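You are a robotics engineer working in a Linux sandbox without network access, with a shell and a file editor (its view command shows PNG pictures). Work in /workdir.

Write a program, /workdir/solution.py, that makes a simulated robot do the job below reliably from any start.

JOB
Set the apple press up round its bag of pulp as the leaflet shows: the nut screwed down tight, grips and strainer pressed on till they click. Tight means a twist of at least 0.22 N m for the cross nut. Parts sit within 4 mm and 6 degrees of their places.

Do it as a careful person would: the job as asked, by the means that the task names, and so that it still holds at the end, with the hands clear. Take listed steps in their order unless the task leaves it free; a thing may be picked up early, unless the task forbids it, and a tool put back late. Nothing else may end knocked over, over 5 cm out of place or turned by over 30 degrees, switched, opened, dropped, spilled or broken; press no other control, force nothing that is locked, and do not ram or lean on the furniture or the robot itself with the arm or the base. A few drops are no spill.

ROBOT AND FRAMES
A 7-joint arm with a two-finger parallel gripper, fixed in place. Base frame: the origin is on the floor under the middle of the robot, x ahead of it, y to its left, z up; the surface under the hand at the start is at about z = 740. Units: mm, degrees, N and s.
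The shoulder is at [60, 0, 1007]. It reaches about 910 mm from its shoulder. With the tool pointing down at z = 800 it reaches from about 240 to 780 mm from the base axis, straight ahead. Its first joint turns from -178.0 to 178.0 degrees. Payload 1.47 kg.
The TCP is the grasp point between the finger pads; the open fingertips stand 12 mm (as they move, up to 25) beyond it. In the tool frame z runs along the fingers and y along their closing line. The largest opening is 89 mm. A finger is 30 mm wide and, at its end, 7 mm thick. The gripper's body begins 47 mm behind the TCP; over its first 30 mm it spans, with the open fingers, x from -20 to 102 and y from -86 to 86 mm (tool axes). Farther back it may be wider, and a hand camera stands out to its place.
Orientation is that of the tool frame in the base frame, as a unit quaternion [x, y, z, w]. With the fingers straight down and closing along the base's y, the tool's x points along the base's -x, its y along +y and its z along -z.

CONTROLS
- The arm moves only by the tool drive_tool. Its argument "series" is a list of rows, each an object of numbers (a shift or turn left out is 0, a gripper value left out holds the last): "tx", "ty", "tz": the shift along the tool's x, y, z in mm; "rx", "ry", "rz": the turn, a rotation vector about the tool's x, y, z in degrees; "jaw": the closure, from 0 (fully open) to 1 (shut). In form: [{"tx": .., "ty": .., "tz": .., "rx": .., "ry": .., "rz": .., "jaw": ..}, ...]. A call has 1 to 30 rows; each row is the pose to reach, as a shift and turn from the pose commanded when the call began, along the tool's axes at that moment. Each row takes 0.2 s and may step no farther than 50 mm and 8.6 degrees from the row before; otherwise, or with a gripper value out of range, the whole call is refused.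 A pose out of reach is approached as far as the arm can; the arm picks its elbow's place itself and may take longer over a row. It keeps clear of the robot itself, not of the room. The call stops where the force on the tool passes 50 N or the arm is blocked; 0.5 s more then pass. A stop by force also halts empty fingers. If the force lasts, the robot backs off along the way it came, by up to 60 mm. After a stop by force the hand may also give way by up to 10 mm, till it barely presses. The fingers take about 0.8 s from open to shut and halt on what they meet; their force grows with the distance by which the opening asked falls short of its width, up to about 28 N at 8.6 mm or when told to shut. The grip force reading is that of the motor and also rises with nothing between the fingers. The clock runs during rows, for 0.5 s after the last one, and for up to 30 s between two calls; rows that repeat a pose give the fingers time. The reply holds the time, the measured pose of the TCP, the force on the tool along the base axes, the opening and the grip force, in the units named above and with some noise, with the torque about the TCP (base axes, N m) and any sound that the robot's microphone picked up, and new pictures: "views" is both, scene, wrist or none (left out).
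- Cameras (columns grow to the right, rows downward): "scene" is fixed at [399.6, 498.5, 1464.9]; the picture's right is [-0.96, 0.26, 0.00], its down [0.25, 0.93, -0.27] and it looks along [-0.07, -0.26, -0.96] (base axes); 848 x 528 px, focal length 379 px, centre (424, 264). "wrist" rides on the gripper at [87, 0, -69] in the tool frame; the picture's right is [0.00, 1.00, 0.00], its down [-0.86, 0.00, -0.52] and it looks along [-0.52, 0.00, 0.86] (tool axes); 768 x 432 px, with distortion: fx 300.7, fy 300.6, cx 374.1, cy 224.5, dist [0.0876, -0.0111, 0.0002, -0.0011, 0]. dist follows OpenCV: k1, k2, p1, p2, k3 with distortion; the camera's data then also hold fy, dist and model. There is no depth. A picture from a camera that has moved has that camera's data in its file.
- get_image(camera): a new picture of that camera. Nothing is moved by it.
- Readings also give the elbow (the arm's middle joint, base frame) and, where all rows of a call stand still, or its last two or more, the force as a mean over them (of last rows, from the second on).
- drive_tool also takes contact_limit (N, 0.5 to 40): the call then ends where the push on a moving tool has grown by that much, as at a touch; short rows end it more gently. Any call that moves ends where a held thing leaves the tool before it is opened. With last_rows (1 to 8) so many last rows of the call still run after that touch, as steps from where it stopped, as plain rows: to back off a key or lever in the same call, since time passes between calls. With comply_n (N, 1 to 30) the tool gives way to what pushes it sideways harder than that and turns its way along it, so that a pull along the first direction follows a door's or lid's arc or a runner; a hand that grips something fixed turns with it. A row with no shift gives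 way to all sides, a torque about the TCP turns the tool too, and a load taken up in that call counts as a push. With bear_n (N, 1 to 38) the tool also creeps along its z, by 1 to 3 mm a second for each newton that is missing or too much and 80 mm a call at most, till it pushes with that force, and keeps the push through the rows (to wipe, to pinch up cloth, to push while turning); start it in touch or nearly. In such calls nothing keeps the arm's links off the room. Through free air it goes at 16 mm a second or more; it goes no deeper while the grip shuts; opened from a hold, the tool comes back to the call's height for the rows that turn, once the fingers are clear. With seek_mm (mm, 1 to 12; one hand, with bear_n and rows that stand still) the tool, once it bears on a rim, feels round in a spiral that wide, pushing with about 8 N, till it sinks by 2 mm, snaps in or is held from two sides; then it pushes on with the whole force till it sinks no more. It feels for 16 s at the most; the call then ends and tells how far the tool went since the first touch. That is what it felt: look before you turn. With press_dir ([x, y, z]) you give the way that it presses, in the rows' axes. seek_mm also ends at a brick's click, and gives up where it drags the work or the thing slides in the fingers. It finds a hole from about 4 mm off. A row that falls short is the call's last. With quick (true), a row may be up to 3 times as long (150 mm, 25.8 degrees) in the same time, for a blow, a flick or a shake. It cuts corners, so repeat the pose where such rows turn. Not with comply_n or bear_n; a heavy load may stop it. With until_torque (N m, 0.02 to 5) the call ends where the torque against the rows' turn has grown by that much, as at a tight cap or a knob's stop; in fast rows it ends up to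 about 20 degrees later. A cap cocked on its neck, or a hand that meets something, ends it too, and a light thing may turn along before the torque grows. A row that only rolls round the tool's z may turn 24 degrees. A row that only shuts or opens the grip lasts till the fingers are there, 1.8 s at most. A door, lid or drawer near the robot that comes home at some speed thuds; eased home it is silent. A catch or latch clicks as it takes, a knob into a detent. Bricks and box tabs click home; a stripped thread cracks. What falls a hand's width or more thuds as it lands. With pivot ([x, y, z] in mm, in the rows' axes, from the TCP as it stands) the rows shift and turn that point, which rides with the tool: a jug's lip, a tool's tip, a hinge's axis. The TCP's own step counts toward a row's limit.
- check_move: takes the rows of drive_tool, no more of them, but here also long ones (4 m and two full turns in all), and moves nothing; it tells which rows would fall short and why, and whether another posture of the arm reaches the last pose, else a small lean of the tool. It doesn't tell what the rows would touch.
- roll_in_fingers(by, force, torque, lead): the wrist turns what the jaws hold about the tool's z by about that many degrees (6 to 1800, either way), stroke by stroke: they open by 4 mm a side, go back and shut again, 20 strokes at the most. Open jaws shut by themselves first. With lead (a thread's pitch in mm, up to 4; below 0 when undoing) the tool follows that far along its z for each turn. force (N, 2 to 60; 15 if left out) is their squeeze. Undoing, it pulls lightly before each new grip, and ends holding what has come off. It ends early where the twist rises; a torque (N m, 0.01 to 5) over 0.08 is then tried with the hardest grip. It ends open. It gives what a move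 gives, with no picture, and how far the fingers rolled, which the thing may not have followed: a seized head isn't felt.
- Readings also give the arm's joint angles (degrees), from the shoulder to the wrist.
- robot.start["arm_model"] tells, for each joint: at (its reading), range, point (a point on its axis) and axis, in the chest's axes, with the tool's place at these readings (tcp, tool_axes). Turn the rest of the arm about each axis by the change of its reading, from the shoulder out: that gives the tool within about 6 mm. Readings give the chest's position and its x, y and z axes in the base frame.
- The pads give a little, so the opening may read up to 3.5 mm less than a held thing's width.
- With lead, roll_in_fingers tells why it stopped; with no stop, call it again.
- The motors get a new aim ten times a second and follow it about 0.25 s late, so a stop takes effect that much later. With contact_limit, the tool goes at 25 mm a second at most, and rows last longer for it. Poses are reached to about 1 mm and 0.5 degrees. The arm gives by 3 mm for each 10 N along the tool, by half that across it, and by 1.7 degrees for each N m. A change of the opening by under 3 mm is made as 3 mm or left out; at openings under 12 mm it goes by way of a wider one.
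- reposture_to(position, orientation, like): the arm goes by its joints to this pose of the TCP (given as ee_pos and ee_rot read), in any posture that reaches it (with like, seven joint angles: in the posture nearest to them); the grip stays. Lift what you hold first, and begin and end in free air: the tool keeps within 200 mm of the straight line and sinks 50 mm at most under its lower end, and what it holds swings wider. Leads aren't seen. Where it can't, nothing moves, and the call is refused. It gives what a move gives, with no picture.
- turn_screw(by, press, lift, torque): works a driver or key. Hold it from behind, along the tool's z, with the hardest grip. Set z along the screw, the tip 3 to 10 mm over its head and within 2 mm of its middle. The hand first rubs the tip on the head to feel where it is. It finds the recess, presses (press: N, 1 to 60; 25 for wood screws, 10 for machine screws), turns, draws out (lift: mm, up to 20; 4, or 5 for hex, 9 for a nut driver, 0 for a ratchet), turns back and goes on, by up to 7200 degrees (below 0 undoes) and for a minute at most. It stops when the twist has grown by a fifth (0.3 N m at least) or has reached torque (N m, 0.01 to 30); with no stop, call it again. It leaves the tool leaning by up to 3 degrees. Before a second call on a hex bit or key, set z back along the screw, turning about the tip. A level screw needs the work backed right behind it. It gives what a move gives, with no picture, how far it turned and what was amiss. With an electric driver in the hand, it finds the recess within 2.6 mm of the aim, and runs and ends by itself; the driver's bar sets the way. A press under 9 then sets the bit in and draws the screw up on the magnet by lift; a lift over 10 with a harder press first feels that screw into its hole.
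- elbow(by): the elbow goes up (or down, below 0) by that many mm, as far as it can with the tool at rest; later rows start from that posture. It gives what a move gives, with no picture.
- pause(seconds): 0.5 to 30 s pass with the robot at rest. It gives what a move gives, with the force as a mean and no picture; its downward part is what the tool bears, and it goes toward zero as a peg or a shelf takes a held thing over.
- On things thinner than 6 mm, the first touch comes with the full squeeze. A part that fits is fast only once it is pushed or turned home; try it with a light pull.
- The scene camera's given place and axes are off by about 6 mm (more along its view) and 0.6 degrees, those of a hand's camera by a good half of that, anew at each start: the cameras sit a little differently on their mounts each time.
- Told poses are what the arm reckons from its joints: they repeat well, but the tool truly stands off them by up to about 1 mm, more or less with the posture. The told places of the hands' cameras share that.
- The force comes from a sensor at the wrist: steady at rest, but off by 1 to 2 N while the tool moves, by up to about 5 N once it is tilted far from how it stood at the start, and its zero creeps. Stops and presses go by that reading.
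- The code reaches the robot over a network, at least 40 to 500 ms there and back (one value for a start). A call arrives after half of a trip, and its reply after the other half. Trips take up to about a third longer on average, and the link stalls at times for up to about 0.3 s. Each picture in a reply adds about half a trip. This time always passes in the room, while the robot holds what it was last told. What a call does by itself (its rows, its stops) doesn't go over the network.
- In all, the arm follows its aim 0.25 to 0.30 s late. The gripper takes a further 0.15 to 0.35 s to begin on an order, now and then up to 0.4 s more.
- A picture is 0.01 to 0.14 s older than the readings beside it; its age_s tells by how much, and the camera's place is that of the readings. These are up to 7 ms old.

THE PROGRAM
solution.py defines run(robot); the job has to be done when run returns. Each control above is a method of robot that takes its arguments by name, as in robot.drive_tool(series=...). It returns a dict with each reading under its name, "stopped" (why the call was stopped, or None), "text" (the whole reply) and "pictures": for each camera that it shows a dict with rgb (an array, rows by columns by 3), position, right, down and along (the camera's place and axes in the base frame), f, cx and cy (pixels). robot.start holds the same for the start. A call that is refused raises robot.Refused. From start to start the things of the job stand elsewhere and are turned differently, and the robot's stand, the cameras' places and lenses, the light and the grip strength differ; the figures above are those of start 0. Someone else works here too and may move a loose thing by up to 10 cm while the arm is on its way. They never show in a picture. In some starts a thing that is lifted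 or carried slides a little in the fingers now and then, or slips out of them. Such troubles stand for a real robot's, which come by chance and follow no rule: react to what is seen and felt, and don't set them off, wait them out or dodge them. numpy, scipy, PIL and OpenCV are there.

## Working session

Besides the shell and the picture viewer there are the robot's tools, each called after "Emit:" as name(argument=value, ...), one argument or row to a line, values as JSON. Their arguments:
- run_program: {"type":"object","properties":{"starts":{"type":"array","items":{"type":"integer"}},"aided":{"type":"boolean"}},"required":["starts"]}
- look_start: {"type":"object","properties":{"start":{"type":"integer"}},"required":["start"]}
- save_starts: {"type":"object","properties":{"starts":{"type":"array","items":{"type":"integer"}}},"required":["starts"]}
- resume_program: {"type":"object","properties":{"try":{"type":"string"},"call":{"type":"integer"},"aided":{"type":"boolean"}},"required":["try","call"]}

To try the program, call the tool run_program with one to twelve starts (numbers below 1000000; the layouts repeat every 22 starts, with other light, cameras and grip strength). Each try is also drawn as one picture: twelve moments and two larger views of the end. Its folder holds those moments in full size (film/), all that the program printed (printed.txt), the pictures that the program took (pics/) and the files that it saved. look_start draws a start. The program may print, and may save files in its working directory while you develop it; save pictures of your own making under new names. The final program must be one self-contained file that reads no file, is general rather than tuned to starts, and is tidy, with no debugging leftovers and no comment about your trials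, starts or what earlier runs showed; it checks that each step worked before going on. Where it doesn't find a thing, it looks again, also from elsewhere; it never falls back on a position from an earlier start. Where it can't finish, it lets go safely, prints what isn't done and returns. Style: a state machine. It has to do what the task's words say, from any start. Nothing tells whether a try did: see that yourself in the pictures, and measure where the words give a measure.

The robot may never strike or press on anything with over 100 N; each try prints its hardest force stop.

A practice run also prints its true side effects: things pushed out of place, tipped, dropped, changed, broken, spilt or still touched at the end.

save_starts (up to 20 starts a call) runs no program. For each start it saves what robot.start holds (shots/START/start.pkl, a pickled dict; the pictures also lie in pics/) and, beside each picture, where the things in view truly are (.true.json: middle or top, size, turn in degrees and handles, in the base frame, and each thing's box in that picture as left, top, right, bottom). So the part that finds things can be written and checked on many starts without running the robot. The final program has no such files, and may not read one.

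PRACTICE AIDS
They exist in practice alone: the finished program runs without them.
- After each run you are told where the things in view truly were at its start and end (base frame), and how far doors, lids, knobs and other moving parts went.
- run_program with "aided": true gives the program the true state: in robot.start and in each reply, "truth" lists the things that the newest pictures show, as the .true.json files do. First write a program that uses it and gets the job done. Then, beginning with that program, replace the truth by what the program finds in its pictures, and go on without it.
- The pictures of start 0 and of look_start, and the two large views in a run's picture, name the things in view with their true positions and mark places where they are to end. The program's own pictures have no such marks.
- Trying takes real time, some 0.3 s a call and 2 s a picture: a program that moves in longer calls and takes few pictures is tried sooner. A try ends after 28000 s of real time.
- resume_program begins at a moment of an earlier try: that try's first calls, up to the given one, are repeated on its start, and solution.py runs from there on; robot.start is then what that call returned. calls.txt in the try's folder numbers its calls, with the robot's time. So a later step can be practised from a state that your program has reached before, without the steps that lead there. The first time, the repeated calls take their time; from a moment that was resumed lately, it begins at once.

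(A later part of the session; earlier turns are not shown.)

View /workdir/start0/pics/000_scene.png

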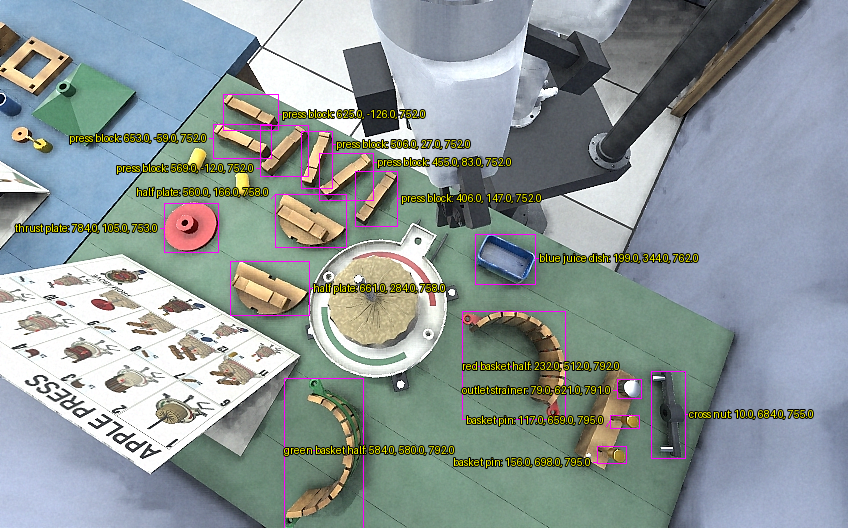

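```bash
cd /workdir; python3 tmp/st.py 018 all | cut -c1-190 | head -190
```

```text
018_start0
  #31 green  fit g 77.5 -1.4 93.2 t 0.34 h -1.9,-1.1,0.1 -0.1,0.1,-0.1 0.0,-0.0,-0.1 L 1  P0.75 0.9 -1.9 0.9 -0.0 0.4 -0.2
  #58 red ha fit g 77.5 0 89 t -0.00 h -0.0,-0.4,0.1 -0.1,-0.1,-0.0 0.0,0.1,-0.0 L 1  P0.69 -1.0 0.0 0.4 -0.1 -0.0 0.2
  #85 pin fit g 6.9 4 88 t -0.00 h -1.1,-0.4,0.2 -0.2,0.1,0.2 L 1  P0.82 0.6 -0.2 0.5 0.2 0.1 59.9
  #108 pin fit g 8 4.6 89.5 t 0.17 h -1.2,-1.0,0.2 -0.2,0.1,0.2 L 1  P0.75 0.6 0.9 0.3 -0.4 0.8 -120.0
  #130 half p fit g 37.7 -22.6 19.1 t -0.17 h -1.5,-0.7,0.3 0.0,-0.0,0.0 -0.1,0.1,0.1 L 26 2  P0.84 0.9 -0.7 1.7 -0.4 0.5 -0.1
  #158 half p fit g 37.7 -22.6 19.1 t -0.17 h -1.8,-0.4,0.2 0.0,0.0,0.1 L 2  P0.80 -0.5 -0.1 1.9 -0.0 0.5 -0.1
  #182 block fit g 38 0 12 t -0.00 h -2.5,-0.5,-0.4 -0.1,0.1,0.2 -0.4,0.3,-0.1 L 5 5 5 4 5 5 4 4 8 5  !it doesn't go into its
  #249 block fit g -38 0 12 t -0.00 h -1.9,-1.1,-0.2 -0.3,0.3,-0.1 0.0,-0.0,-0.0 L 5 5 6 6 1  P0.88 0.9 0.6 1.3 1.3 0.3 -179.7
  #288 block fit g 6 0 9.1 t 0.50 h -0.2,-0.0,-0.6 -0.6,0.6,-0.7 -0.1,0.0,0.1 L 5 5 5 4 5 5 5 0  P0.89 0.6 -0.6 1.5 -0.2 0.5 -180.0
  #334 block fit g 6 0 9.1 t -0.50 h -1.1,-0.8,0.0 -0.3,0.2,0.1 -0.2,0.1,0.0 L 4 5 6 2  P0.76 -0.0 0.7 1.9 0.0 -0.3 -0.0
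  #369 block fit g -8.6 0 12.2 t -0.34 h -1.9,-0.4,0.4 0.1,-0.0,0.1 L 2  P0.84 -1.1 -0.6 1.9 0.3 0.7 0.0
  #389 block fit g 8.6 0 12.2 t 0.34 h -0.5,-0.4,0.9 0.1,-0.2,-0.1 L 2  P0.88 -0.7 0.3 1.6 -0.0 1.6 0.1
  #412 block fit g 28 0 12 t -0.00 h -2.3,-0.9,1.4 0.1,-0.1,0.0 -0.0,0.1,-0.0 L 5 2  P0.87 -1.3 0.3 1.8 1.0 0.0 179.9
  #442 thrust fit g 1 -1 12.1 t 0.17 h -2.0,-0.4,0.5 -0.1,0.1,-0.1 L 1  P0.77 0.4 0.5 0.3 0.3 -0.0 134.3
  #465 nut shi g -2.7 7.5 12 t 0.00 h -1.0,-2.5,1.1 -0.3,0.2,-0.1 L 2 
  #487 nut tip g -58 3.1 32.4 t 0.77 h  L  
  #503 nut tip g -58 3.1 32.4 t 0.77 h  L  
  #519 nut tip g -58 3.1 32.4 t 0.77 h  L  
  #535 nut tip g -58 3.1 32.4 t 0.77 h  L  
  #551 nut tip g -58 3.1 32.4 t 0.77 h  L  
  #567 nut tip g -58 3.1 32.4 t 0.77 h  L  
  #583 nut tip g -58 3.1 32.4 t 0.77 h  L  
  #599 nut tip g -58 3.1 32.4 t 0.77 h  L  
  #615 nut tip g -58 3.1 32.4 t 0.77 h  L  
  #631 nut tip g -58 3.1 32.4 t 0.77 h  L  
  #647 nut tip g -58 3.1 32.4 t 0.77 h  L  
  #663 nut tip g -58 3.1 32.4 t 0.77 h  L  
  #679 nut tip g -58 3.1 32.4 t 0.77 h  L  
  #695 nut tip g -58 3.1 32.4 t 0.77 h  L  
  #711 nut tip g -58 3.1 32.4 t 0.77 h  L  
018_start10
  #31 green  fit g 77.5 1.4 93.2 t 0.34 h 0.7,1.3,0.3 -0.0,0.2,-0.0 0.1,-0.2,-0.1 L -1  P0.77 -1.1 0.1 0.8 0.0 1.3 0.3
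  #58 red ha fit g 77.5 -0 89 t -0.00 h 0.2,1.2,0.1 -0.0,-0.2,0.0 0.0,0.1,0.1 L -0  P0.65 -0.2 -0.1 0.3 0.1 0.9 -0.1
  #86 pin fit g 8 4.6 89.5 t 0.17 h -0.2,-0.0,-0.3 -0.0,-0.0,0.3 L -0  P0.81 0.1 -0.5 -0.6 0.4 -0.1 60.0
  #110 pin fit g -3.4 -3.4 85.7 t 0.34 h -1.1,-1.1,-19.6 0.1,-0.2,0.0 -0.0,-0.2,0.1 L 65 63 s-9  P0.39 -1.1 2.2 -8.1 2.7 -1.5 46.4 !it isn't seen in its p P0.69 -5.9 1.1 0.7 -1.6 4.4 -0.4
  #152 half p fit g 37.7 -22.6 19.1 t -0.17 h 0.1,0.4,0.2 0.1,-0.1,0.1 -0.0,0.1,0.1 L 25 25 25 25 25 25 26 25 25 25  !it doesn't go into its
  #213 half p fit g 37.7 -14 23.5 t 0.50 h -0.1,0.5,0.5 0.0,0.1,-0.1 0.2,-0.4,-0.7 L 23 24 24 24 14 13 -1  P0.87 1.5 1.7 0.2 0.5 0.6 1.1
  #253 half p fit g 37.7 -22.6 19.1 t -0.17 h 0.2,-0.4,-0.1 -0.0,0.1,0.5 -0.1,0.1,-0.1 L 25 24 25 24 24 24 24 24 24 24  !it doesn't go into its
  #314 half p fit g 37.7 -22.6 23.2 t 0.34 h 0.4,-0.1,0.6 0.1,-0.1,-0.2 -0.1,0.0,0.1 L 25 25 25 25 15 1  P0.86 2.8 1.8 0.1 -0.0 0.5 0.1 !it isn't seen in its p P0.84 2.9 1.9 0.5 0.1 0.6 -0.0
  #377 half p fit g 37.7 14 23.5 t 0.50 h  L  
  #391 half p fit g 37.7 14 23.5 t 0.50 h 0.6,-0.4,0.1 0.1,0.1,-0.1 -0.1,-0.1,-0.1 L 13 32 33 35 37 35 32 35 35 34  !it doesn't go into its P0.88 3.5 0.7 0.5 -0.5 0.7 -0.1 !it isn't seen in 
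018_start11
  #31 green  fit g 77.5 -0 89 t -0.00 h 0.8,-0.2,-0.0 -0.1,-0.1,0.0 0.0,-0.1,-0.1 L 1  P0.67 1.3 0.0 0.6 0.2 0.1 -0.4
  #59 red ha fit g 77.5 0 89 t -0.00 h 0.9,-0.1,-0.4 -0.0,0.0,0.1 0.0,0.1,0.1 L 1  P0.64 -0.5 2.2 -0.0 -0.0 0.1 -0.3
  #87 pin fit g 5.7 5.7 88 t -0.00 h 0.2,0.5,0.9 L   !the arm was stopped on
  #115 pin fit g 2.1 7.7 88 t -0.00 h 0.3,-0.2,-0.5 0.2,-0.2,0.3 L -1  P0.81 0.9 0.4 -0.6 0.7 0.3 15.0
  #135 pin shi g 3.9 -0 95.3 t 0.98 h -0.9,-0.8,-0.5 0.0,-0.4,1.6 L 1 
  #155 pin shi g 4 -0 96 t 1.00 h -0.1,-0.2,0.7 0.2,-0.5,1.5 L 1 
  #177 pin shi g 4 -0 96 t 1.00 h -0.5,-0.2,-0.4 -0.1,-0.2,1.2 L 0 
  #199 pin shi g 4 -0 96 t 1.00 h 0.1,0.1,0.4 0.1,-0.3,0.5 L 1 
  #222 pin shi g 4 -0 96 t 1.00 h -0.1,-0.1,0.8 0.1,-0.2,0.4 L 1 
  #244 pin shi g 4 -0 96 t 1.00 h 0.0,0.0,0.7 0.1,-0.2,0.4 L 0 
  #266 pin shi g 4 -0 96 t 1.00 h -1.4,-1.0,20.5 1.1,0.6,-19.2 -0.1,0.2,-0.6 L 1 
  #290 pin shi g 4 -0 96 t 1.00 h -0.7,0.1,0.5 -0.2,-0.2,2.0 L 1 
  #313 pin shi g 4 -0 96 t 1.00 h 0.2,0.4,0.4 -0.2,0.2,-0.7 L 0 
  #335 pin shi g 4 -0 96 t 1.00 h -0.7,-0.4,-0.5 -0.2,0.1,0.3 L 0 
  #357 pin shi g 4 -0 96 t 1.00 h 0.0,0.0,0.9 0.1,-0.2,0.3 L 0 
  #379 pin shi g 4 -0 96 t 1.00 h -1.2,-0.8,20.8 L   !the arm was stopped on
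  #423 pin shi g 3.9 -0 95.3 t -0.98 h  L   !it isn't in view
018_start2
  #31 green  fit g 77.5 -0 89 t -0.00 h -0.3,-0.1,-0.3 L   !the arm was stopped on !no grasp fits !no grasp fits !no grasp fits !no grasp fits !no grasp fits !no grasp fits !no grasp fits
018_start3
  #31 green  fit g 53.4 -59.1 93.2 t 0.34 h -3.9,0.5,0.3 -0.1,0.4,-0.2 0.2,0.5,-0.3 L -3  P0.51 -0.8 -0.8 -2.0 0.2 1.0 -0.2
  #56 red ha fit g 77.5 0 89 t -0.00 h 0.8,0.8,-0.2 -0.0,0.0,0.1 0.0,0.0,0.0 L -1  P0.68 0.4 -0.0 -0.3 -0.2 -0.3 0.5
  #83 pin fit g -4.6 -4.6 86.7 t 0.17 h 3.6,-1.5,-2.8 -0.2,0.1,-0.3 -0.6,0.5,3.0 L 80 -1  P0.71 0.6 0.2 -1.1 1.1 -0.6 -135.1
  #113 pin fit g -3.4 -3.4 85.7 t 0.34 h 1.0,1.1,0.4 -0.1,0.3,0.1 L -2  P0.67 -0.0 -0.6 -2.0 -0.4 0.3 44.8
  #136 half p fit g 37.7 -22.6 19.1 t -0.17 h -1.2,0.8,-0.1 -0.0,-0.1,0.1 -0.0,0.1,-0.0 L 29 28 25 28 28 30 28 31 24 25  !it doesn't go into its
  #198 half p fit g 37.7 -14 23.5 t 0.50 h -0.2,1.5,-0.0 -0.1,0.3,0.1 L 1  P0.84 -2.7 -0.7 -0.1 0.3 1.2 0.1
  #222 half p fit g 37.7 -22.6 19.1 t -0.17 h -0.9,0.7,-0.3 0.1,-0.4,-0.5 L -0  P0.75 -0.1 -0.1 0.2 -0.3 0.4 -0.0
  #246 block fit g 38 0 12 t -0.00 h -0.3,1.6,-0.2 0.2,-0.2,0.1 0.2,-0.2,0.1 L 6 5 7 3 3 5 4 5 4 2  P0.88 -0.7 -0.2 0.5 -0.2 -0.2 -0.4
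  #295 block fit g -38 0 12 t -0.00 h -0.2,1.4,0.0 -0.0,4.1,0.3 -1.3,-1.5,1.3 L 6 5 6 3 3 5 5 2  P0.83 0.5 -0.9 1.0 0.8 0.2 -179.6
  #343 block fit g 7.3 0 8.5 t -0.34 h  L   !the fingers didn't clo
  #367 block fit g 30 0 12 t -0.00 h -0.0,1.6,-0.7 L   !the arm was stopped on
  #393 block fit g -7.3 0 8.5 t -0.34 h -0.0,0.7,0.1 0.8,-0.3,-0.2 L 0  P0.80 -0.8 0.7 0.7 0.5 0.4 -0.2
  #416 block fit g 7.3 0 8.5 t -0.34 h -0.3,-0.0,-0.2 0.3,-0.3,0.2 0.4,0.0,-0.3 L 4 2  P0.76 1.1 0.4 0.8 1.1 0.3 -179.7
  #446 block fit g 30 0 12 t -0.00 h -0.8,1.0,0.0 0.0,0.0,0.0 L -0  P0.85 0.8 0.8 0.0 1.2 -0.2 180.0
  #469 block fit g 28 0 12 t -0.00 h 0.4,1.2,0.5 -0.0,-0.1,-0.1 L -0  P0.89 0.3 1.1 -0.3 -0.0 0.6 -0.1
  #491 thrust fit g 0 -0 12 t -0.00 h -0.4,1.6,-0.0 -0.1,0.1,-0.0 L 0  P0.72 -0.4 -1.0 -1.1 -0.5 -0.4 -165.3
  #514 nut fit g 0 0 4 t -0.00 h 1.1,-0.2,0.2 -0.1,0.2,0.0 -0.0,0.0,-0.0 L 2 5 s-2  P0.72 -0.3 0.1 8.8 -0.1 0.4 26.5 P0.65 -0.4 -0.7 -0.0 -0.0 0.1 152.7
  #577 grip fit g -3.6 0 18.8 t -0.64 h -0.7,0.7,-0.0 -1.1,1.6,-0.5 -0.0,0.2,-0.7 L 10 16 s-2  P0.80 -0.9 0.1 0.9 -0.9 0.4 104.8
  #610 grip fit g -3.6 0 18.8 t -0.64 h -0.7,0.6,-0.2 -0.6,0.6,-0.5 -0.1,0.4,-0.8 L 3 2  P0.90 1.0 -0.0 1.4 -0.1 -0.4 -60.4 P0.92 0.0 0.9 1.7 0.3 -0.2 -60.6
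  #659 dish fit g 48.5 1.4 27.1 t -0.17 h -0.8,1.3,0.5 0.8,-0.0,-0.2 L -0  P0.80 -0.6 1.5 -0.7 -0.2 3.4 -179.7
  #681 strain fit g 0.5 0.5 27.1 t 0.17 h -0.3,1.2,-1.1 0.6,2.4,-1.0 L 2  P0.74 -0.0 -0.1 2.5 -1.2 0.4 -90.5 P0.82 0.5 -0.0 0.9 -0.6 -0.9 -91.0
018_start5
  #31 green  fit g 77.5 -1.4 93.2 t 0.34 h -1.6,-0.8,0.1 -0.1,0.3,-0.2 -0.1,0.1,-0.2 L 1  P0.71 -1.3 0.1 1.6 0.3 0.3 -0.5
  #57 red ha fit g 77.5 -0 89 t -0.00 h -0.4,0.2,0.3 -0.1,-0.0,-0.0 0.0,0.1,-0.0 L 1  P0.54 -0.9 0.4 0.3 -0.4 0.8 -0.1
  #84 pin fit g 5.7 5.7 88 t -0.00 h -1.0,-0.4,0.0 -0.3,0.2,0.1 L 1  P0.83 0.9 -0.9 0.4 0.3 0.2 44.8
  #106 pin fit g 5.7 5.7 88 t -0.00 h  L   !the arm was stopped on
  #123 pin fit g 5.7 5.7 88 t -0.00 h -0.8,-0.3,0.0 -0.2,0.3,0.1 L 1  P0.79 -0.2 -0.0 0.1 -0.1 0.7 -135.3
  #145 half p fit g 37.7 -13.1 24.1 t 0.50 h -0.3,0.2,0.6 0.1,-0.3,-0.2 L 1  P0.87 1.0 0.1 1.7 0.5 0.6 0.3
  #169 half p fit g 37.7 -14.6 23.2 t -0.34 h -1.5,-0.4,0.3 0.9,3.8,2.8 0.0,-0.1,0.0 L 27 2  P0.79 -1.3 0.7 1.9 -0.2 0.3 0.0
  #202 block fit g 8.6 0 12.2 t -0.34 h -1.7,-0.5,0.7 -0.1,0.1,-0.0 0.6,-0.2,-0.1 L 10 5 5 4 5 6 5 5 8 10  !it doesn't go into its
  #271 block fit g -8.6 0 12.2 t -0.34 h -0.6,-0.1,0.6 0.0,0.0,-0.0 0.2,-0.2,0.0 L 5 5 5 5 6 7 6 6 10 7  !it doesn't go into its
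  #340 block fit g 8.6 0 12.2 t -0.34 h -1.8,-0.4,0.1 -0.0,0.1,-0.0 0.6,-0.0,-0.3 L 4 5 5 5 5 7 5 5 7 5  !it doesn't go into its
  #409 block fit g -8.6 0 12.2 t -0.34 h  L   !the fingers met someth
  #431 block fit g 38 0 12 t -0.00 h -1.7,-0.6,-0.2 0.1,-0.1,-0.0 -0.2,0.2,-0.2 L 4 4 4 4 4 7 4 4 8 4  !it doesn't go into its
  #494 block fit g -38 0 12 t -0.00 h -1.9,-0.4,0.1 0.6,-0.6,0.2 -0.4,0.3,-0.1 L 4 4 4 4 4 4 3 4 6 3  !it doesn't go into its
  #558 block fit g -8 0 12.5 t 0.50 h -0.4,1.1,2.1 0.6,-1.6,-1.7 0.0,-0.1,0.2 L 5 7 3 2  P0.85 -1.4 -1.1 0.4 -0.1 1.6 -0.3
  #594 block fit g 8.6 0 12.2 t -0.34 h -1.5,-1.1,0.2 -0.0,-0.0,0.0 0.0,-0.0,0.0 L 5 5 5 4 5 8 5 6 9 4  !it doesn't go into its
  #663 block fit g -8.6 0 12.2 t -0.34 h  L   !the arm was stopped on
  #687 block fit g 38 0 12 t -0.00 h -2.1,-0.9,-0.5 0.2,-0.2,0.0 -0.0,-0.1,0.1 L 4 8 4 4 4 7 4 5 8 2  P0.86 0.9 -0.4 1.1 0.2 -0.2 0.2
  #736 block fit g -7.3 0 8.5 t -0.34 h 1.1,-2.7,0.8 1.3,1.2,2.3 0.3,0.8,1.0 L 11 10 10 10 10 10 10 10 10 10  !it doesn't go into its
  #797 block fit g 7.3 0 8.5 t -0.34 h 3.2,-2.7,1.3 L   !it has slid too far in
  #827 block fit g -30 0 12 t -0.00 h 0.8,4.8,-0.5 0.7,-2.1,3.8 0.4,0.8,-6.9 L   !it has slid too far in
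  #866 block fit g -7.3 0 8.5 t -0.34 h 2.6,-1.2,0.5 0.3,0.5,0.4 0.4,0.5,1.4 L 9 9 9 9 9 9 9 9 9 9  !it doesn't go into its
  #924 block fit g 8 0 12.5 t 0.50 h -1.4,-0.7,-0.9 -1.8,-0.3,8.5 -0.2,-0.1,-0.0 L 11 11 12 12 12 15 12 11 11 11  !it doesn't go into its
  #989 block fit g 28 0 12 t -0.00 h 0.4,-1.0,-3.6 L   !it has slid too far in
  #1019 block fit g -1.3 0 17 t 0.77 h 1.7,0.4,-5.7 -0.6,4.5,-1.2 -0.7,5.1,-1.4 L 6 5 4 6 5 4 5 6 5 5  !it doesn't go into its
  #1093 block fit g -11.1 0 15 t 0.34 h -0.5,0.6,1.7 -0.5,-1.0,2.0 0.1,-0.3,0.8 L 7 9 9 7 7 8 10 7 8 7  !it doesn't go into its
018_start7
  #31 green  fit g 77.5 9.3 90.5 t 0.17 h -2.4,0.9,0.2 -0.2,0.3,0.1 0.1,-0.1,-0.0 L -1  P0.60 -1.3 -0.5 0.8 -0.4 1.2 0.1
  #58 red ha fit g 77.5 0 89 t -0.00 h -0.5,0.1,0.0 -0.1,-0.1,0.1 -0.1,0.3,0.1 L 0  P0.63 -0.1 -0.7 -0.8 0.1 -0.2 -0.5
  #85 pin fit g 8 4.6 89.5 t 0.17 h -1.0,-1.1,-0.1 -0.2,-0.0,0.5 L -0  P0.73 -0.0 0.6 -0.2 0.3 -0.2 59.8
  #108 pin fit g -5.6 -3.2 86.7 t 0.17 h -1.7,-0.9,-0.0 -0.5,0.4,0.5 L 1  P0.70 -0.7 0.6 0.6 -0.1 0.8 60.3
  #130 half p fit g 37.7 -22.6 19.1 t -0.17 h -1.7,0.1,0.0 0.0,-0.0,-0.0 -0.0,-0.0,0.3 L 25 25 25 25 25 25 25 25 25 25  !it doesn't go into its
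  #190 half p fit g 37.7 -14 23.5 t 0.50 h -1.7,0.4,-0.0 -0.1,0.1,0.3 L -1  P0.86 -0.8 -0.5 1.2 0.5 1.2 0.2
  #214 half p fit g 37.7 -14 23.5 t 0.50 h -0.7,0.6,-0.0 -0.3,0.2,0.2 -0.0,-0.0,0.0 L 29 32 33 34 34 35 38 38 38 40  !it doesn't go into its
  #277 half p fit g 37.7 -22.6 19.1 t -0.17 h -1.7,-0.0,-0.1 0.0,-0.1,0.0 -0.1,0.1,0.1 L 29 28 30 31 33 25 25 27 27 29  !it doesn't go into its
  #334 half p fit g 37.7 -14 23.5 t -0.50 h -1.8,0.0,-0.1 -0.0,0.0,-0.1 L 1  P0.76 -0.0 0.1 0.4 -0.0 0.2 -0.4
  #362 block fit g 38 0 12 t -0.00 h -2.5,-0.5,-0.4 -0.4,0.3,-0.3 -0.2,0.3,0.1 L 5 5 5 5 4 5 4 4 4 4  !it doesn't go into its
  #428 block fit g -38 0 12 t -0.00 h -1.7,-0.9,0.6 -0.6,0.4,-0.1 -0.4,0.4,-0.1 L 6 5 5 1  P0.83 0.8 0.8 1.0 1.7 0.0 -179.8
  #464 block fit g 38 0 12 t -0.00 h -2.4,-0.2,-0.5 -0.4,0.2,0.3 -0.3,0.2,0.0 L 5 4 4 4 7 4 4 4 4 3  !it doesn't go into its
  #528 block fit g -38 0 12 t -0.00 h -1.5,-0.7,1.5 -0.1,-0.1,-0.8 L 2  P0.85 2.0 0.2 1.4 -0.3 0.4 179.9
  #551 block fit g 8.6 0 12.2 t -0.34 h -2.2,0.8,-0.0 -0.1,0.1,0.0 -0.1,0.1,-0.0 L 3 4 5 1  P0.77 1.0 0.8 1.0 -0.0 -0.4 0.4
  #586 block fit g 2.6 0 12.9 t 0.64 h -1.6,-0.6,-0.1 -0.0,-0.0,-0.3 0.1,-0.0,-0.1 L 8 7 8 6 4 6 8 5 4 4  !it doesn't go into its
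  #656 block fit g -2.6 0 12.9 t 0.64 h -2.5,-0.9,-0.4 0.1,-0.3,-0.1 0.1,-0.1,-0.3 L 4 4 5 3 4 4 5 5 4 1  P0.81 0.7 0.3 0.1 0.1 -0.4 0.3
  #705 block fit g 28 0 12 t -0.00 h -2.9,-0.4,0.1 0.2,-0.3,0.2 0.0,-0.1,0.0 L 5 5 5 4 4 5 5 1  P0.83 -1.1 0.5 0.6 1.3 0.5 179.9
  #749 block fit g 28 0 12 t -0.00 h -1.1,0.2,-0.1 0.2,0.3,-0.3 0.2,-0.1,0.0 L 4 5 5 4 7 5 5 4 5 4  !it doesn't go into its
  #818 block fit g 28 0 12 t -0.00 h -2.5,0.5,-0.1 0.0,-0.2,-0.1 0.1,-0.1,0.1 L 5 5 5 1  P0.70 1.1 -0.9 1.2 0.0 -1.5 0.0
  #851 thrust fit g 0 -0 12 t -0.00 h -2.1,0.3,-0.0 0.1,-0.0,-0.3 0.4,0.0,-5.2 L 46 47 s0  P0.57 -1.2 -0.0 0.0 -3.0 -0.6 179.9 !no grasp fits !no grasp fits !no grasp fits !no grasp fits !no
018_start9
  #31 green  fit g 77.5 0 89 t -0.00 h 1.3,-0.5,0.3 L   !the arm was stopped on
  #56 green  fit g 53.4 59.1 93.2 t 0.34 h -2.1,-0.2,-0.6 -0.2,0.2,0.1 -0.2,0.4,0.0 L 0  P0.48 1.4 -2.8 1.5 -0.8 -0.6 1.2
  #83 red ha fit g 77.5 0 89 t -0.00 h  L  
  #99 red ha fit g 77.5 0 89 t -0.00 h 1.0,0.0,-0.2 0.0,0.1,0.1 0.0,0.1,0.1 L 2  P0.51 0.9 -0.3 -0.0 0.0 -1.6 0.2
  #127 pin fit g 5.7 5.7 88 t -0.00 h -0.8,-0.1,-0.2 -1.2,-0.9,0.6 1.3,0.7,-8.1 L 32 2  P0.70 -0.0 -0.3 2.0 -0.8 1.1 45.0
  #160 pin fit g 6.6 6.6 89.5 t 0.17 h -0.5,-0.7,-0.2 -0.1,-0.0,0.5 L -0  P0.55 -1.5 0.9 -0.5 -0.6 1.6 -135.0
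  #182 half p fit g 37.7 -22.6 19.1 t -0.17 h -2.4,0.2,-1.2 0.1,0.1,0.9 L 2  P0.79 -0.3 -1.8 1.6 0.1 0.3 -0.0
  #207 half p fit g 37.7 -14.6 23.2 t -0.34 h 1.3,9.0,-0.2 0.1,0.1,-0.1 -0.1,0.2,0.1 L 26 31 32 25 26 25 26 26 28 29  !it doesn't go into its
  #268 half p fit g 37.7 -13.1 24.1 t 0.50 h 1.0,0.4,-0.0 0.1,-0.2,-0.2 0.0,-0.1,0.0 L 25 26 25 25 26 26 25 25 27 25  !it doesn't go into its
  #331 half p fit g 37.7 -14.6 23.2 t -0.34 h -1.4,-0.0,0.0 1.4,4.5,3.2 -0.1,0.2,0.8 L 29 32 34 35 36 37 37 38 39 26  !it doesn't go into its
  #394 half p fit g 37.7 -13.1 24.1 t 0.50 h 0.8,0.7,0.5 -0.0,-0.1,-0.1 0.1,-0.2,0.0 L 25 25 25 25 26 25 25 25 26 25  !it doesn't go into its
  #456 half p fit g 37.7 -4.7 28 t 0.77 h 0.4,1.4,0.2 0.5,-0.2,-0.4 -0.1,0.1,0.1 L 25 25 25 25 25 25 27 25 25 25  !it doesn't go into its
  #519 half p fit g 37.7 14.6 23.2 t 0.34 h -1.5,-1.0,0.1 -1.3,0.8,1.6 L   !it has slid too far in
  #555 half p fit g 37.7 -4.7 26 t -0.64 h -1.4,-1.0,-0.3 0.0,0.1,0.2 0.0,-0.0,-0.0 L 27 32 34 27 26 26 27 26 26 28  !it doesn't go into its
  #617 half p fit g 37.7 -23.3 23.1 t -0.17 h -2.0,-0.7,-0.1 -0.0,0.4,0.6 -0.1,0.1,0.1 L 28 32 32 25 26 26 26 24 24 25  !it doesn't go into its
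```

```bash
cd /workdir; cat runs/022_start0/printed.txt | cut -c1-200 | tail -32; grep -h "lifted" runs/018_start3/log.txt | head -8; grep -h "lowered" runs/018_start7/log.txt | sed -n 5,30p; grep -h "spin " runs/018_start3/log.txt | head -5
```

```text
    half plate [ 37.3  -0.7 169.4] -45.0 0
    half plate [-37.6   0.8 169.4] 135.0 0
    press block [  1.3  38.2 207.4] 45.0 0
[-0.1  0.6 -0.  -0.  -0.1 -0.2] [-0.5 -0.   0.1 -0.  -0.1 -0.2] [ 0.1  0.3  0.4 -0.  -0.1 -0.2] [ 0.2  0.3 -0.1 -0.  -0.1 -0.2]
[-0.1 -0.3  0.3 -0.  -0.1  0.3] [-0.2 -0.2  0.7 -0.  -0.1  0.3] [ 0.1 -0.3 -0.3 -0.  -0.1  0.3] [-0.  -0.2 -0.1 -0.  -0.1  0.3]
[-0.2  0.1 -0.2 -0.  -0.1  0.3] [-0.1 -0.1  0.5 -0.  -0.1  0.3] [ 0.  -0.1  0.1 -0.  -0.1  0.3] [ 0.  -0.1 -0.1 -0.  -0.1  0.3]
[-0.1  0.2 -0.2 -0.1  0.   0.3] [-0.4  0.4 -0.  -0.1  0.   0.3] [-0.4  0.1 -0.1 -0.  -0.1  0.3] [-0.4  0.1 -0.1 -0.  -0.1  0.3]
touch 0 0 h 6.1 [0.4 0.5] [-0.1 -0.5  0.4]
 seek h 1.3 [1.8 3. ] [-0.2 -0.7  0.6] [ 0.05  0.03 -0.01] stopped in row 2: it sank and bears again, or is held from two sides; the commanded pose is now the measured one 11s
    half plate [ 38.8   2.1 169.4] -46.0 0
    half plate [-36.2   3.6 169.4] 133.0 0
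    press block [  2.7  41.1 192.4] 44.0 1
touch 1.5 1.5 h 3.7 [1.7 1.8] [0.  0.1 0.5]
 seek h 1.3 [-1.6  0.2] [-0.8  2.   5.3] [ 0.11  0.01 -0.09] None 17s
    half plate [ 36.6   0.  169.4] -45.0 0
    half plate [-38.3  -1.3 169.4] 135.0 0
    press block [-1.000e-01  3.680e+01  1.924e+02] 46.0 2
touch -1.5 -1.5 h 3.8 [-1.3 -1. ] [-0.5 -0.4  0.1]
 seek h 1.3 [-2.2 -0.1] [ 2.6 -0.9  6.5] [ 0.06 -0.08 -0.04] None 17s
    half plate [ 37.3  -0.7 169.4] -45.0 0
    half plate [-36.9  -1.3 169.4] 135.0 0
    press block [ -0.8  37.5 193.4] 45.0 3
   lifted 10.80 [0.1 -0.1 -1.9] [-0.10 -0.10 -0.01]
   lifted 14.00 [-0.1 0.0 -1.6] [-0.04 0.02 0.00]
   lifted 18.50 [-0.20 0.10 -0.20] [-0.04 -0.04 -0.02]
   lifted 18.50 [-0.30 0.40 -0.30] [-0.09 -0.06 -0.03]
   lifted 22.00 [-0.50 0.10 -1.00] [-0.03 -0.11 -0.02]
   lifted 22.00 [-0.30 0.20 -0.90] [-0.09 -0.10 -0.02]
   lifted 22.00 [-0.40 0.10 -0.60] [-0.05 -0.12 -0.02]
   lifted 22.00 [-0.40 0.30 0.00] [-0.03 -0.08 -0.01]
   lowered 0 24.78 True [0.20 -0.60 0.40] [0.02 -0.02]
   lowered 1 24.97 True [0.30 0.00 0.20] [-0.28 -0.18]
   lowered 2 25.07 True [0.20 -0.30 0.50] [0.40 0.20]
   lowered 3 25.17 True [0.30 -0.10 0.30] [0.04 0.04]
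   lowered 4 24.77 True [0.20 -0.30 0.10] [0.04 0.30]
   lowered 5 24.87 True [0.20 0.10 0.00] [0.20 -0.27]
   lowered 6 24.87 True [0.30 -0.20 0.40] [0.22 0.28]
   lowered 7 24.87 True [0.20 0.00 0.50] [-0.39 0.25]
   lowered 8 24.87 True [0.50 -0.30 0.30] [-0.2 -1.1]
   lowered 9 24.67 True [0.10 -0.20 0.10] [-0.2 1.2]
   lowered 0 -0.51 True [0.00 0.40 0.50] [0.39 -0.34]
   lowered 0 29.32 True [-1.9 -2.6 -0.4] [-0.9 -1.4]
   lowered 1 31.63 True [-0.50 -0.90 -0.90] [-0.9 -1.6]
   lowered 2 33.23 True [-4.1 -4.1 -1.2] [-1.9 -1.3]
   lowered 3 33.53 True [-0.60 -0.70 -0.70] [-0.59 -0.59]
   lowered 4 33.83 True [-1.9 -2.0 -0.9] [-1.1 -1.2]
   lowered 5 34.63 True [0.0 -0.7 -1.2] [-2.4 -0.3]
   lowered 6 37.53 True [-1.6 -1.4 -0.6] [-1.6 -2.4]
   lowered 7 37.53 True [-1.3 -1.4 -0.1] [-0.91 -0.17]
   lowered 8 37.53 True [-0.8 -1.0 -1.2] [-2.2 -1.5]
   lowered 9 40.13 True [-0.40 -0.70 -0.70] [-0.37 -0.00]
   lowered 0 28.75 True [0.2 -0.3 -1.1] [-0.16 -0.27]
   lowered 1 28.47 True [-0.2 -1.3 -1.2] [0.20 -0.82]
   lowered 2 30.27 True [-1.6 -3.4 -0.2] [-1.1 -0.6]
   lowered 3 31.17 True [-1.3 -2.8 -1.4] [1.0 0.1]
   lowered 4 32.77 True [-0.40 -1.00 -0.70] [0.8 -1.2]
spin #546 t947 w1133
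   spin 149.64 0.03 [0.50 0.60 0.10] False
   spin 299.72 0.02 [0.20 -0.40 0.20] False
   spin 449.94 0.01 [-0.10 0.30 0.20] False
   spin 599.48 0.03 [1.00 -0.10 -0.20] False
```

```bash
cd /workdir; for r in runs/0*/; do [ -f $r/log.txt ] || continue; grep -B7 -E "left the (tool|fingers)|STOP.*(held|slip)" $r/log.txt | grep -v "^--" | cut -c1-150 | sed "s#^#$(basename $r) #" ; done | head -90
```

```text
013_start4    lowered 3 11.40 True [1.5 -1.6 -2.0] [0.53 0.22]
013_start4    lowered 4 11.79 True [0.6 -3.1 -1.6] [0.03 -0.58]
013_start4    lowered 5 5.60 True [4.0 -2.4 -4.4] [0.53 -0.28]
013_start4    lowered 6 10.29 True [0.8 -3.2 -2.1] [-0.8 -1.8]
013_start4    lowered 7 12.80 True [-0.4 0.1 -2.1] [0.6 3.3]
013_start4    lowered 8 1.49 True [0.5 -0.8 -2.5] [-0.7 -1.1]
013_start4 start_thread #394 t805 w110
013_start4       STOP drive_tool: stopped in row 11: the held thing left the tool; the commanded pose is now the measured one
015_start4 line_up #369 t765 w49
015_start4       look 370
015_start4    hold 0.74 1 [1.4 -0.1 -0.7 -0.0 0.8 0.1]
015_start4    press [0.3 1.9 -0.6 -0.0 0.1 -0.1]
015_start4 lower #373 t770 w56
015_start4    lowered 0 3.98 True [0.6 -0.9 -3.0] [0.3 -1.4]
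015_start4       drive_tool.the tool went since the first touch: [-0.2, 0.1, -0.1]
015_start4       STOP drive_tool: stopped in row 2: it sank and bears again, or is held from two sides; the commanded pose is now the measured one
017_start4 lower #652 t1397 w704
017_start4    lowered 0 5.18 True [1.6 -1.3 -0.9] [1.2 -0.2]
017_start4       look 656
017_start4    hold 0.75 1 [0.2 -0.1 0.0 0.1 -1.2 -0.0]
017_start4    press [-0.49 0.49 0.24 0.04 -0.03 0.21]
017_start4    lowered 1 5.86 True [1.2 -0.1 -0.1] [0.90 -0.04]
017_start4       drive_tool.the tool went since the first touch: [0.0, 0.7, 0.0]
017_start4       STOP drive_tool: stopped in row 2: it sank and bears again, or is held from two sides; the commanded pose is now the measured one
018_start10    press [0.54 0.74 -0.86 -0.08 -0.07 0.32]
018_start10 lower #128 t265 w346
018_start10    lowered 0 64.90 True [1.1 0.5 -1.2] [-0.26 0.03]
018_start10       look 131
018_start10    hold 0.72 1 [-0.01 -0.04 -0.17 -0.01 0.06 -0.01]
018_start10    press [0.51 0.92 -0.83 -0.10 -0.04 0.32]
018_start10    lowered 1 62.85 True [1.3 0.6 -1.3] [-0.35 0.08]
018_start10       STOP drive_tool: stopped in row 2: it sank and bears again, or is held from two sides; the commanded pose is now the measured one
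018_start11    grasp 18.30 18.80 [0.12 -0.72 -0.50 0.06 -0.36 -0.17] [0.00 -0.30 0.00]
018_start11 lift #96 t188 w275
018_start11    lifted 18.30 [0.00 -0.30 -0.70] [0.04 0.01 0.00]
018_start11       look 99
018_start11    hold 0.78 1 [0.23 -0.43 0.47 -0.96 0.88 0.11]
018_start11 carry #99 t192 w279
018_start11       reposture_to.heard: thud
018_start11       STOP reposture_to: the held thing left the tool; the commanded pose is now the measured one
018_start11    grasp 18.80 18.80 [0.31 -0.62 -0.52 -0.02 -0.03 -0.01] [-0.40 -0.30 0.00]
018_start11 lift #387 t687 w750
018_start11    lifted 18.80 [-0.50 -0.10 -0.60] [0.02 -0.08 0.01]
018_start11       look 390
018_start11    hold 0.51 8 [-1.2 -0.3 -0.8 0.3 20.8 0.4]
018_start11 carry #390 t691 w755
018_start11       reposture_to.heard: thud
018_start11       STOP reposture_to: the held thing left the tool; the commanded pose is now the measured one
018_start2    grasp 14.00 13.00 [0.40 -0.38 0.21 -0.04 0.24 0.10] [0.40 -0.50 0.40]
018_start2 lift #38 t90 w163
018_start2    lifted 14.00 [0.2 0.1 -1.8] [-0.05 0.02 0.00]
018_start2       look 41
018_start2    hold 0.64 1 [-0.33 0.75 -0.13 0.13 -0.30 0.21]
018_start2 carry #41 t94 w169
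018_start2       drive_tool.heard: thud
018_start2       STOP drive_tool: stopped in row 4: the held thing left the tool; the commanded pose is now the measured one
018_start3    grasp 22.00 22.00 [0.27 -0.20 0.21 -0.07 -0.06 0.07] [-0.30 0.10 0.10]
018_start3 lift #375 t650 w814
018_start3    lifted 22.00 [0.00 0.30 -0.40] [-0.04 -0.02 0.00]
018_start3       look 378
018_start3    hold 0.75 1 [-0.0 -1.0 1.6 0.1 -0.7 -0.1]
018_start3 carry #378 t654 w819
018_start3       drive_tool.heard: thud
018_start3       STOP drive_tool: stopped in row 7: the held thing left the tool; the commanded pose is now the measured one
018_start3    press [-1.2 -1.0 -0.4 -0.0 -0.0 0.0]
018_start3 lower #532 t917 w1094
018_start3    lowered 0 2.50 True [-0.3 0.7 -2.2] [-0.34 0.80]
018_start3       look 536
018_start3    hold 0.64 1 [-0.01 0.01 0.01 0.04 -0.01 -0.03]
018_start3    press [-1.3 -0.8 -0.1 -0.0 -0.0 0.1]
018_start3    lowered 1 4.65 True [-0.2 1.1 -2.4] [-0.06 0.40]
018_start3       STOP drive_tool: stopped in row 2: it sank and bears again, or is held from two sides; the commanded pose is now the measured one
018_start3 lower #599 t1097 w1283
018_start3    lowered 0 10.35 True [0.20 -0.40 0.80] [0.23 -0.67]
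018_start3       look 602
018_start3    hold 0.75 1 [-0.04 -0.07 0.23 0.06 -0.72 0.01]
018_start3    press [-0.6 -1.1 1.2 0.1 0.0 -0.1]
018_start3    lowered 1 16.26 True [-0.40 -0.10 0.70] [0.17 -0.18]
018_start3       drive_tool.heard: snap
018_start3       STOP drive_tool: stopped in row 2: it sank and bears again, or is held from two sides; the commanded pose is now the measured one
018_start5       drive_tool.stops so far: 1, the hardest at 50 N
018_start5       drive_tool.stops so far: 1, the hardest at 50 N
018_start5       drive_tool.stops so far: 1, the hardest at 50 N
018_start5    grasp 22.00 22.00 [-0.65 -0.52 -0.39 0.02 0.07 0.07] [0.60 0.50 -0.40]
018_start5 lift #670 t1188 w1361
018_start5       drive_tool.stops so far: 1, the hardest at 50 N
018_start5       drive_tool.stops so far: 1, the hardest at 50 N
018_start5       STOP drive_tool: stopped in row 8: the held thing left the tool; the commanded pose is now the measured one
018_start7       look 873
018_start7    hold 0.79 1 [0.4 0.0 0.0 -0.1 -5.2 -0.0]
```

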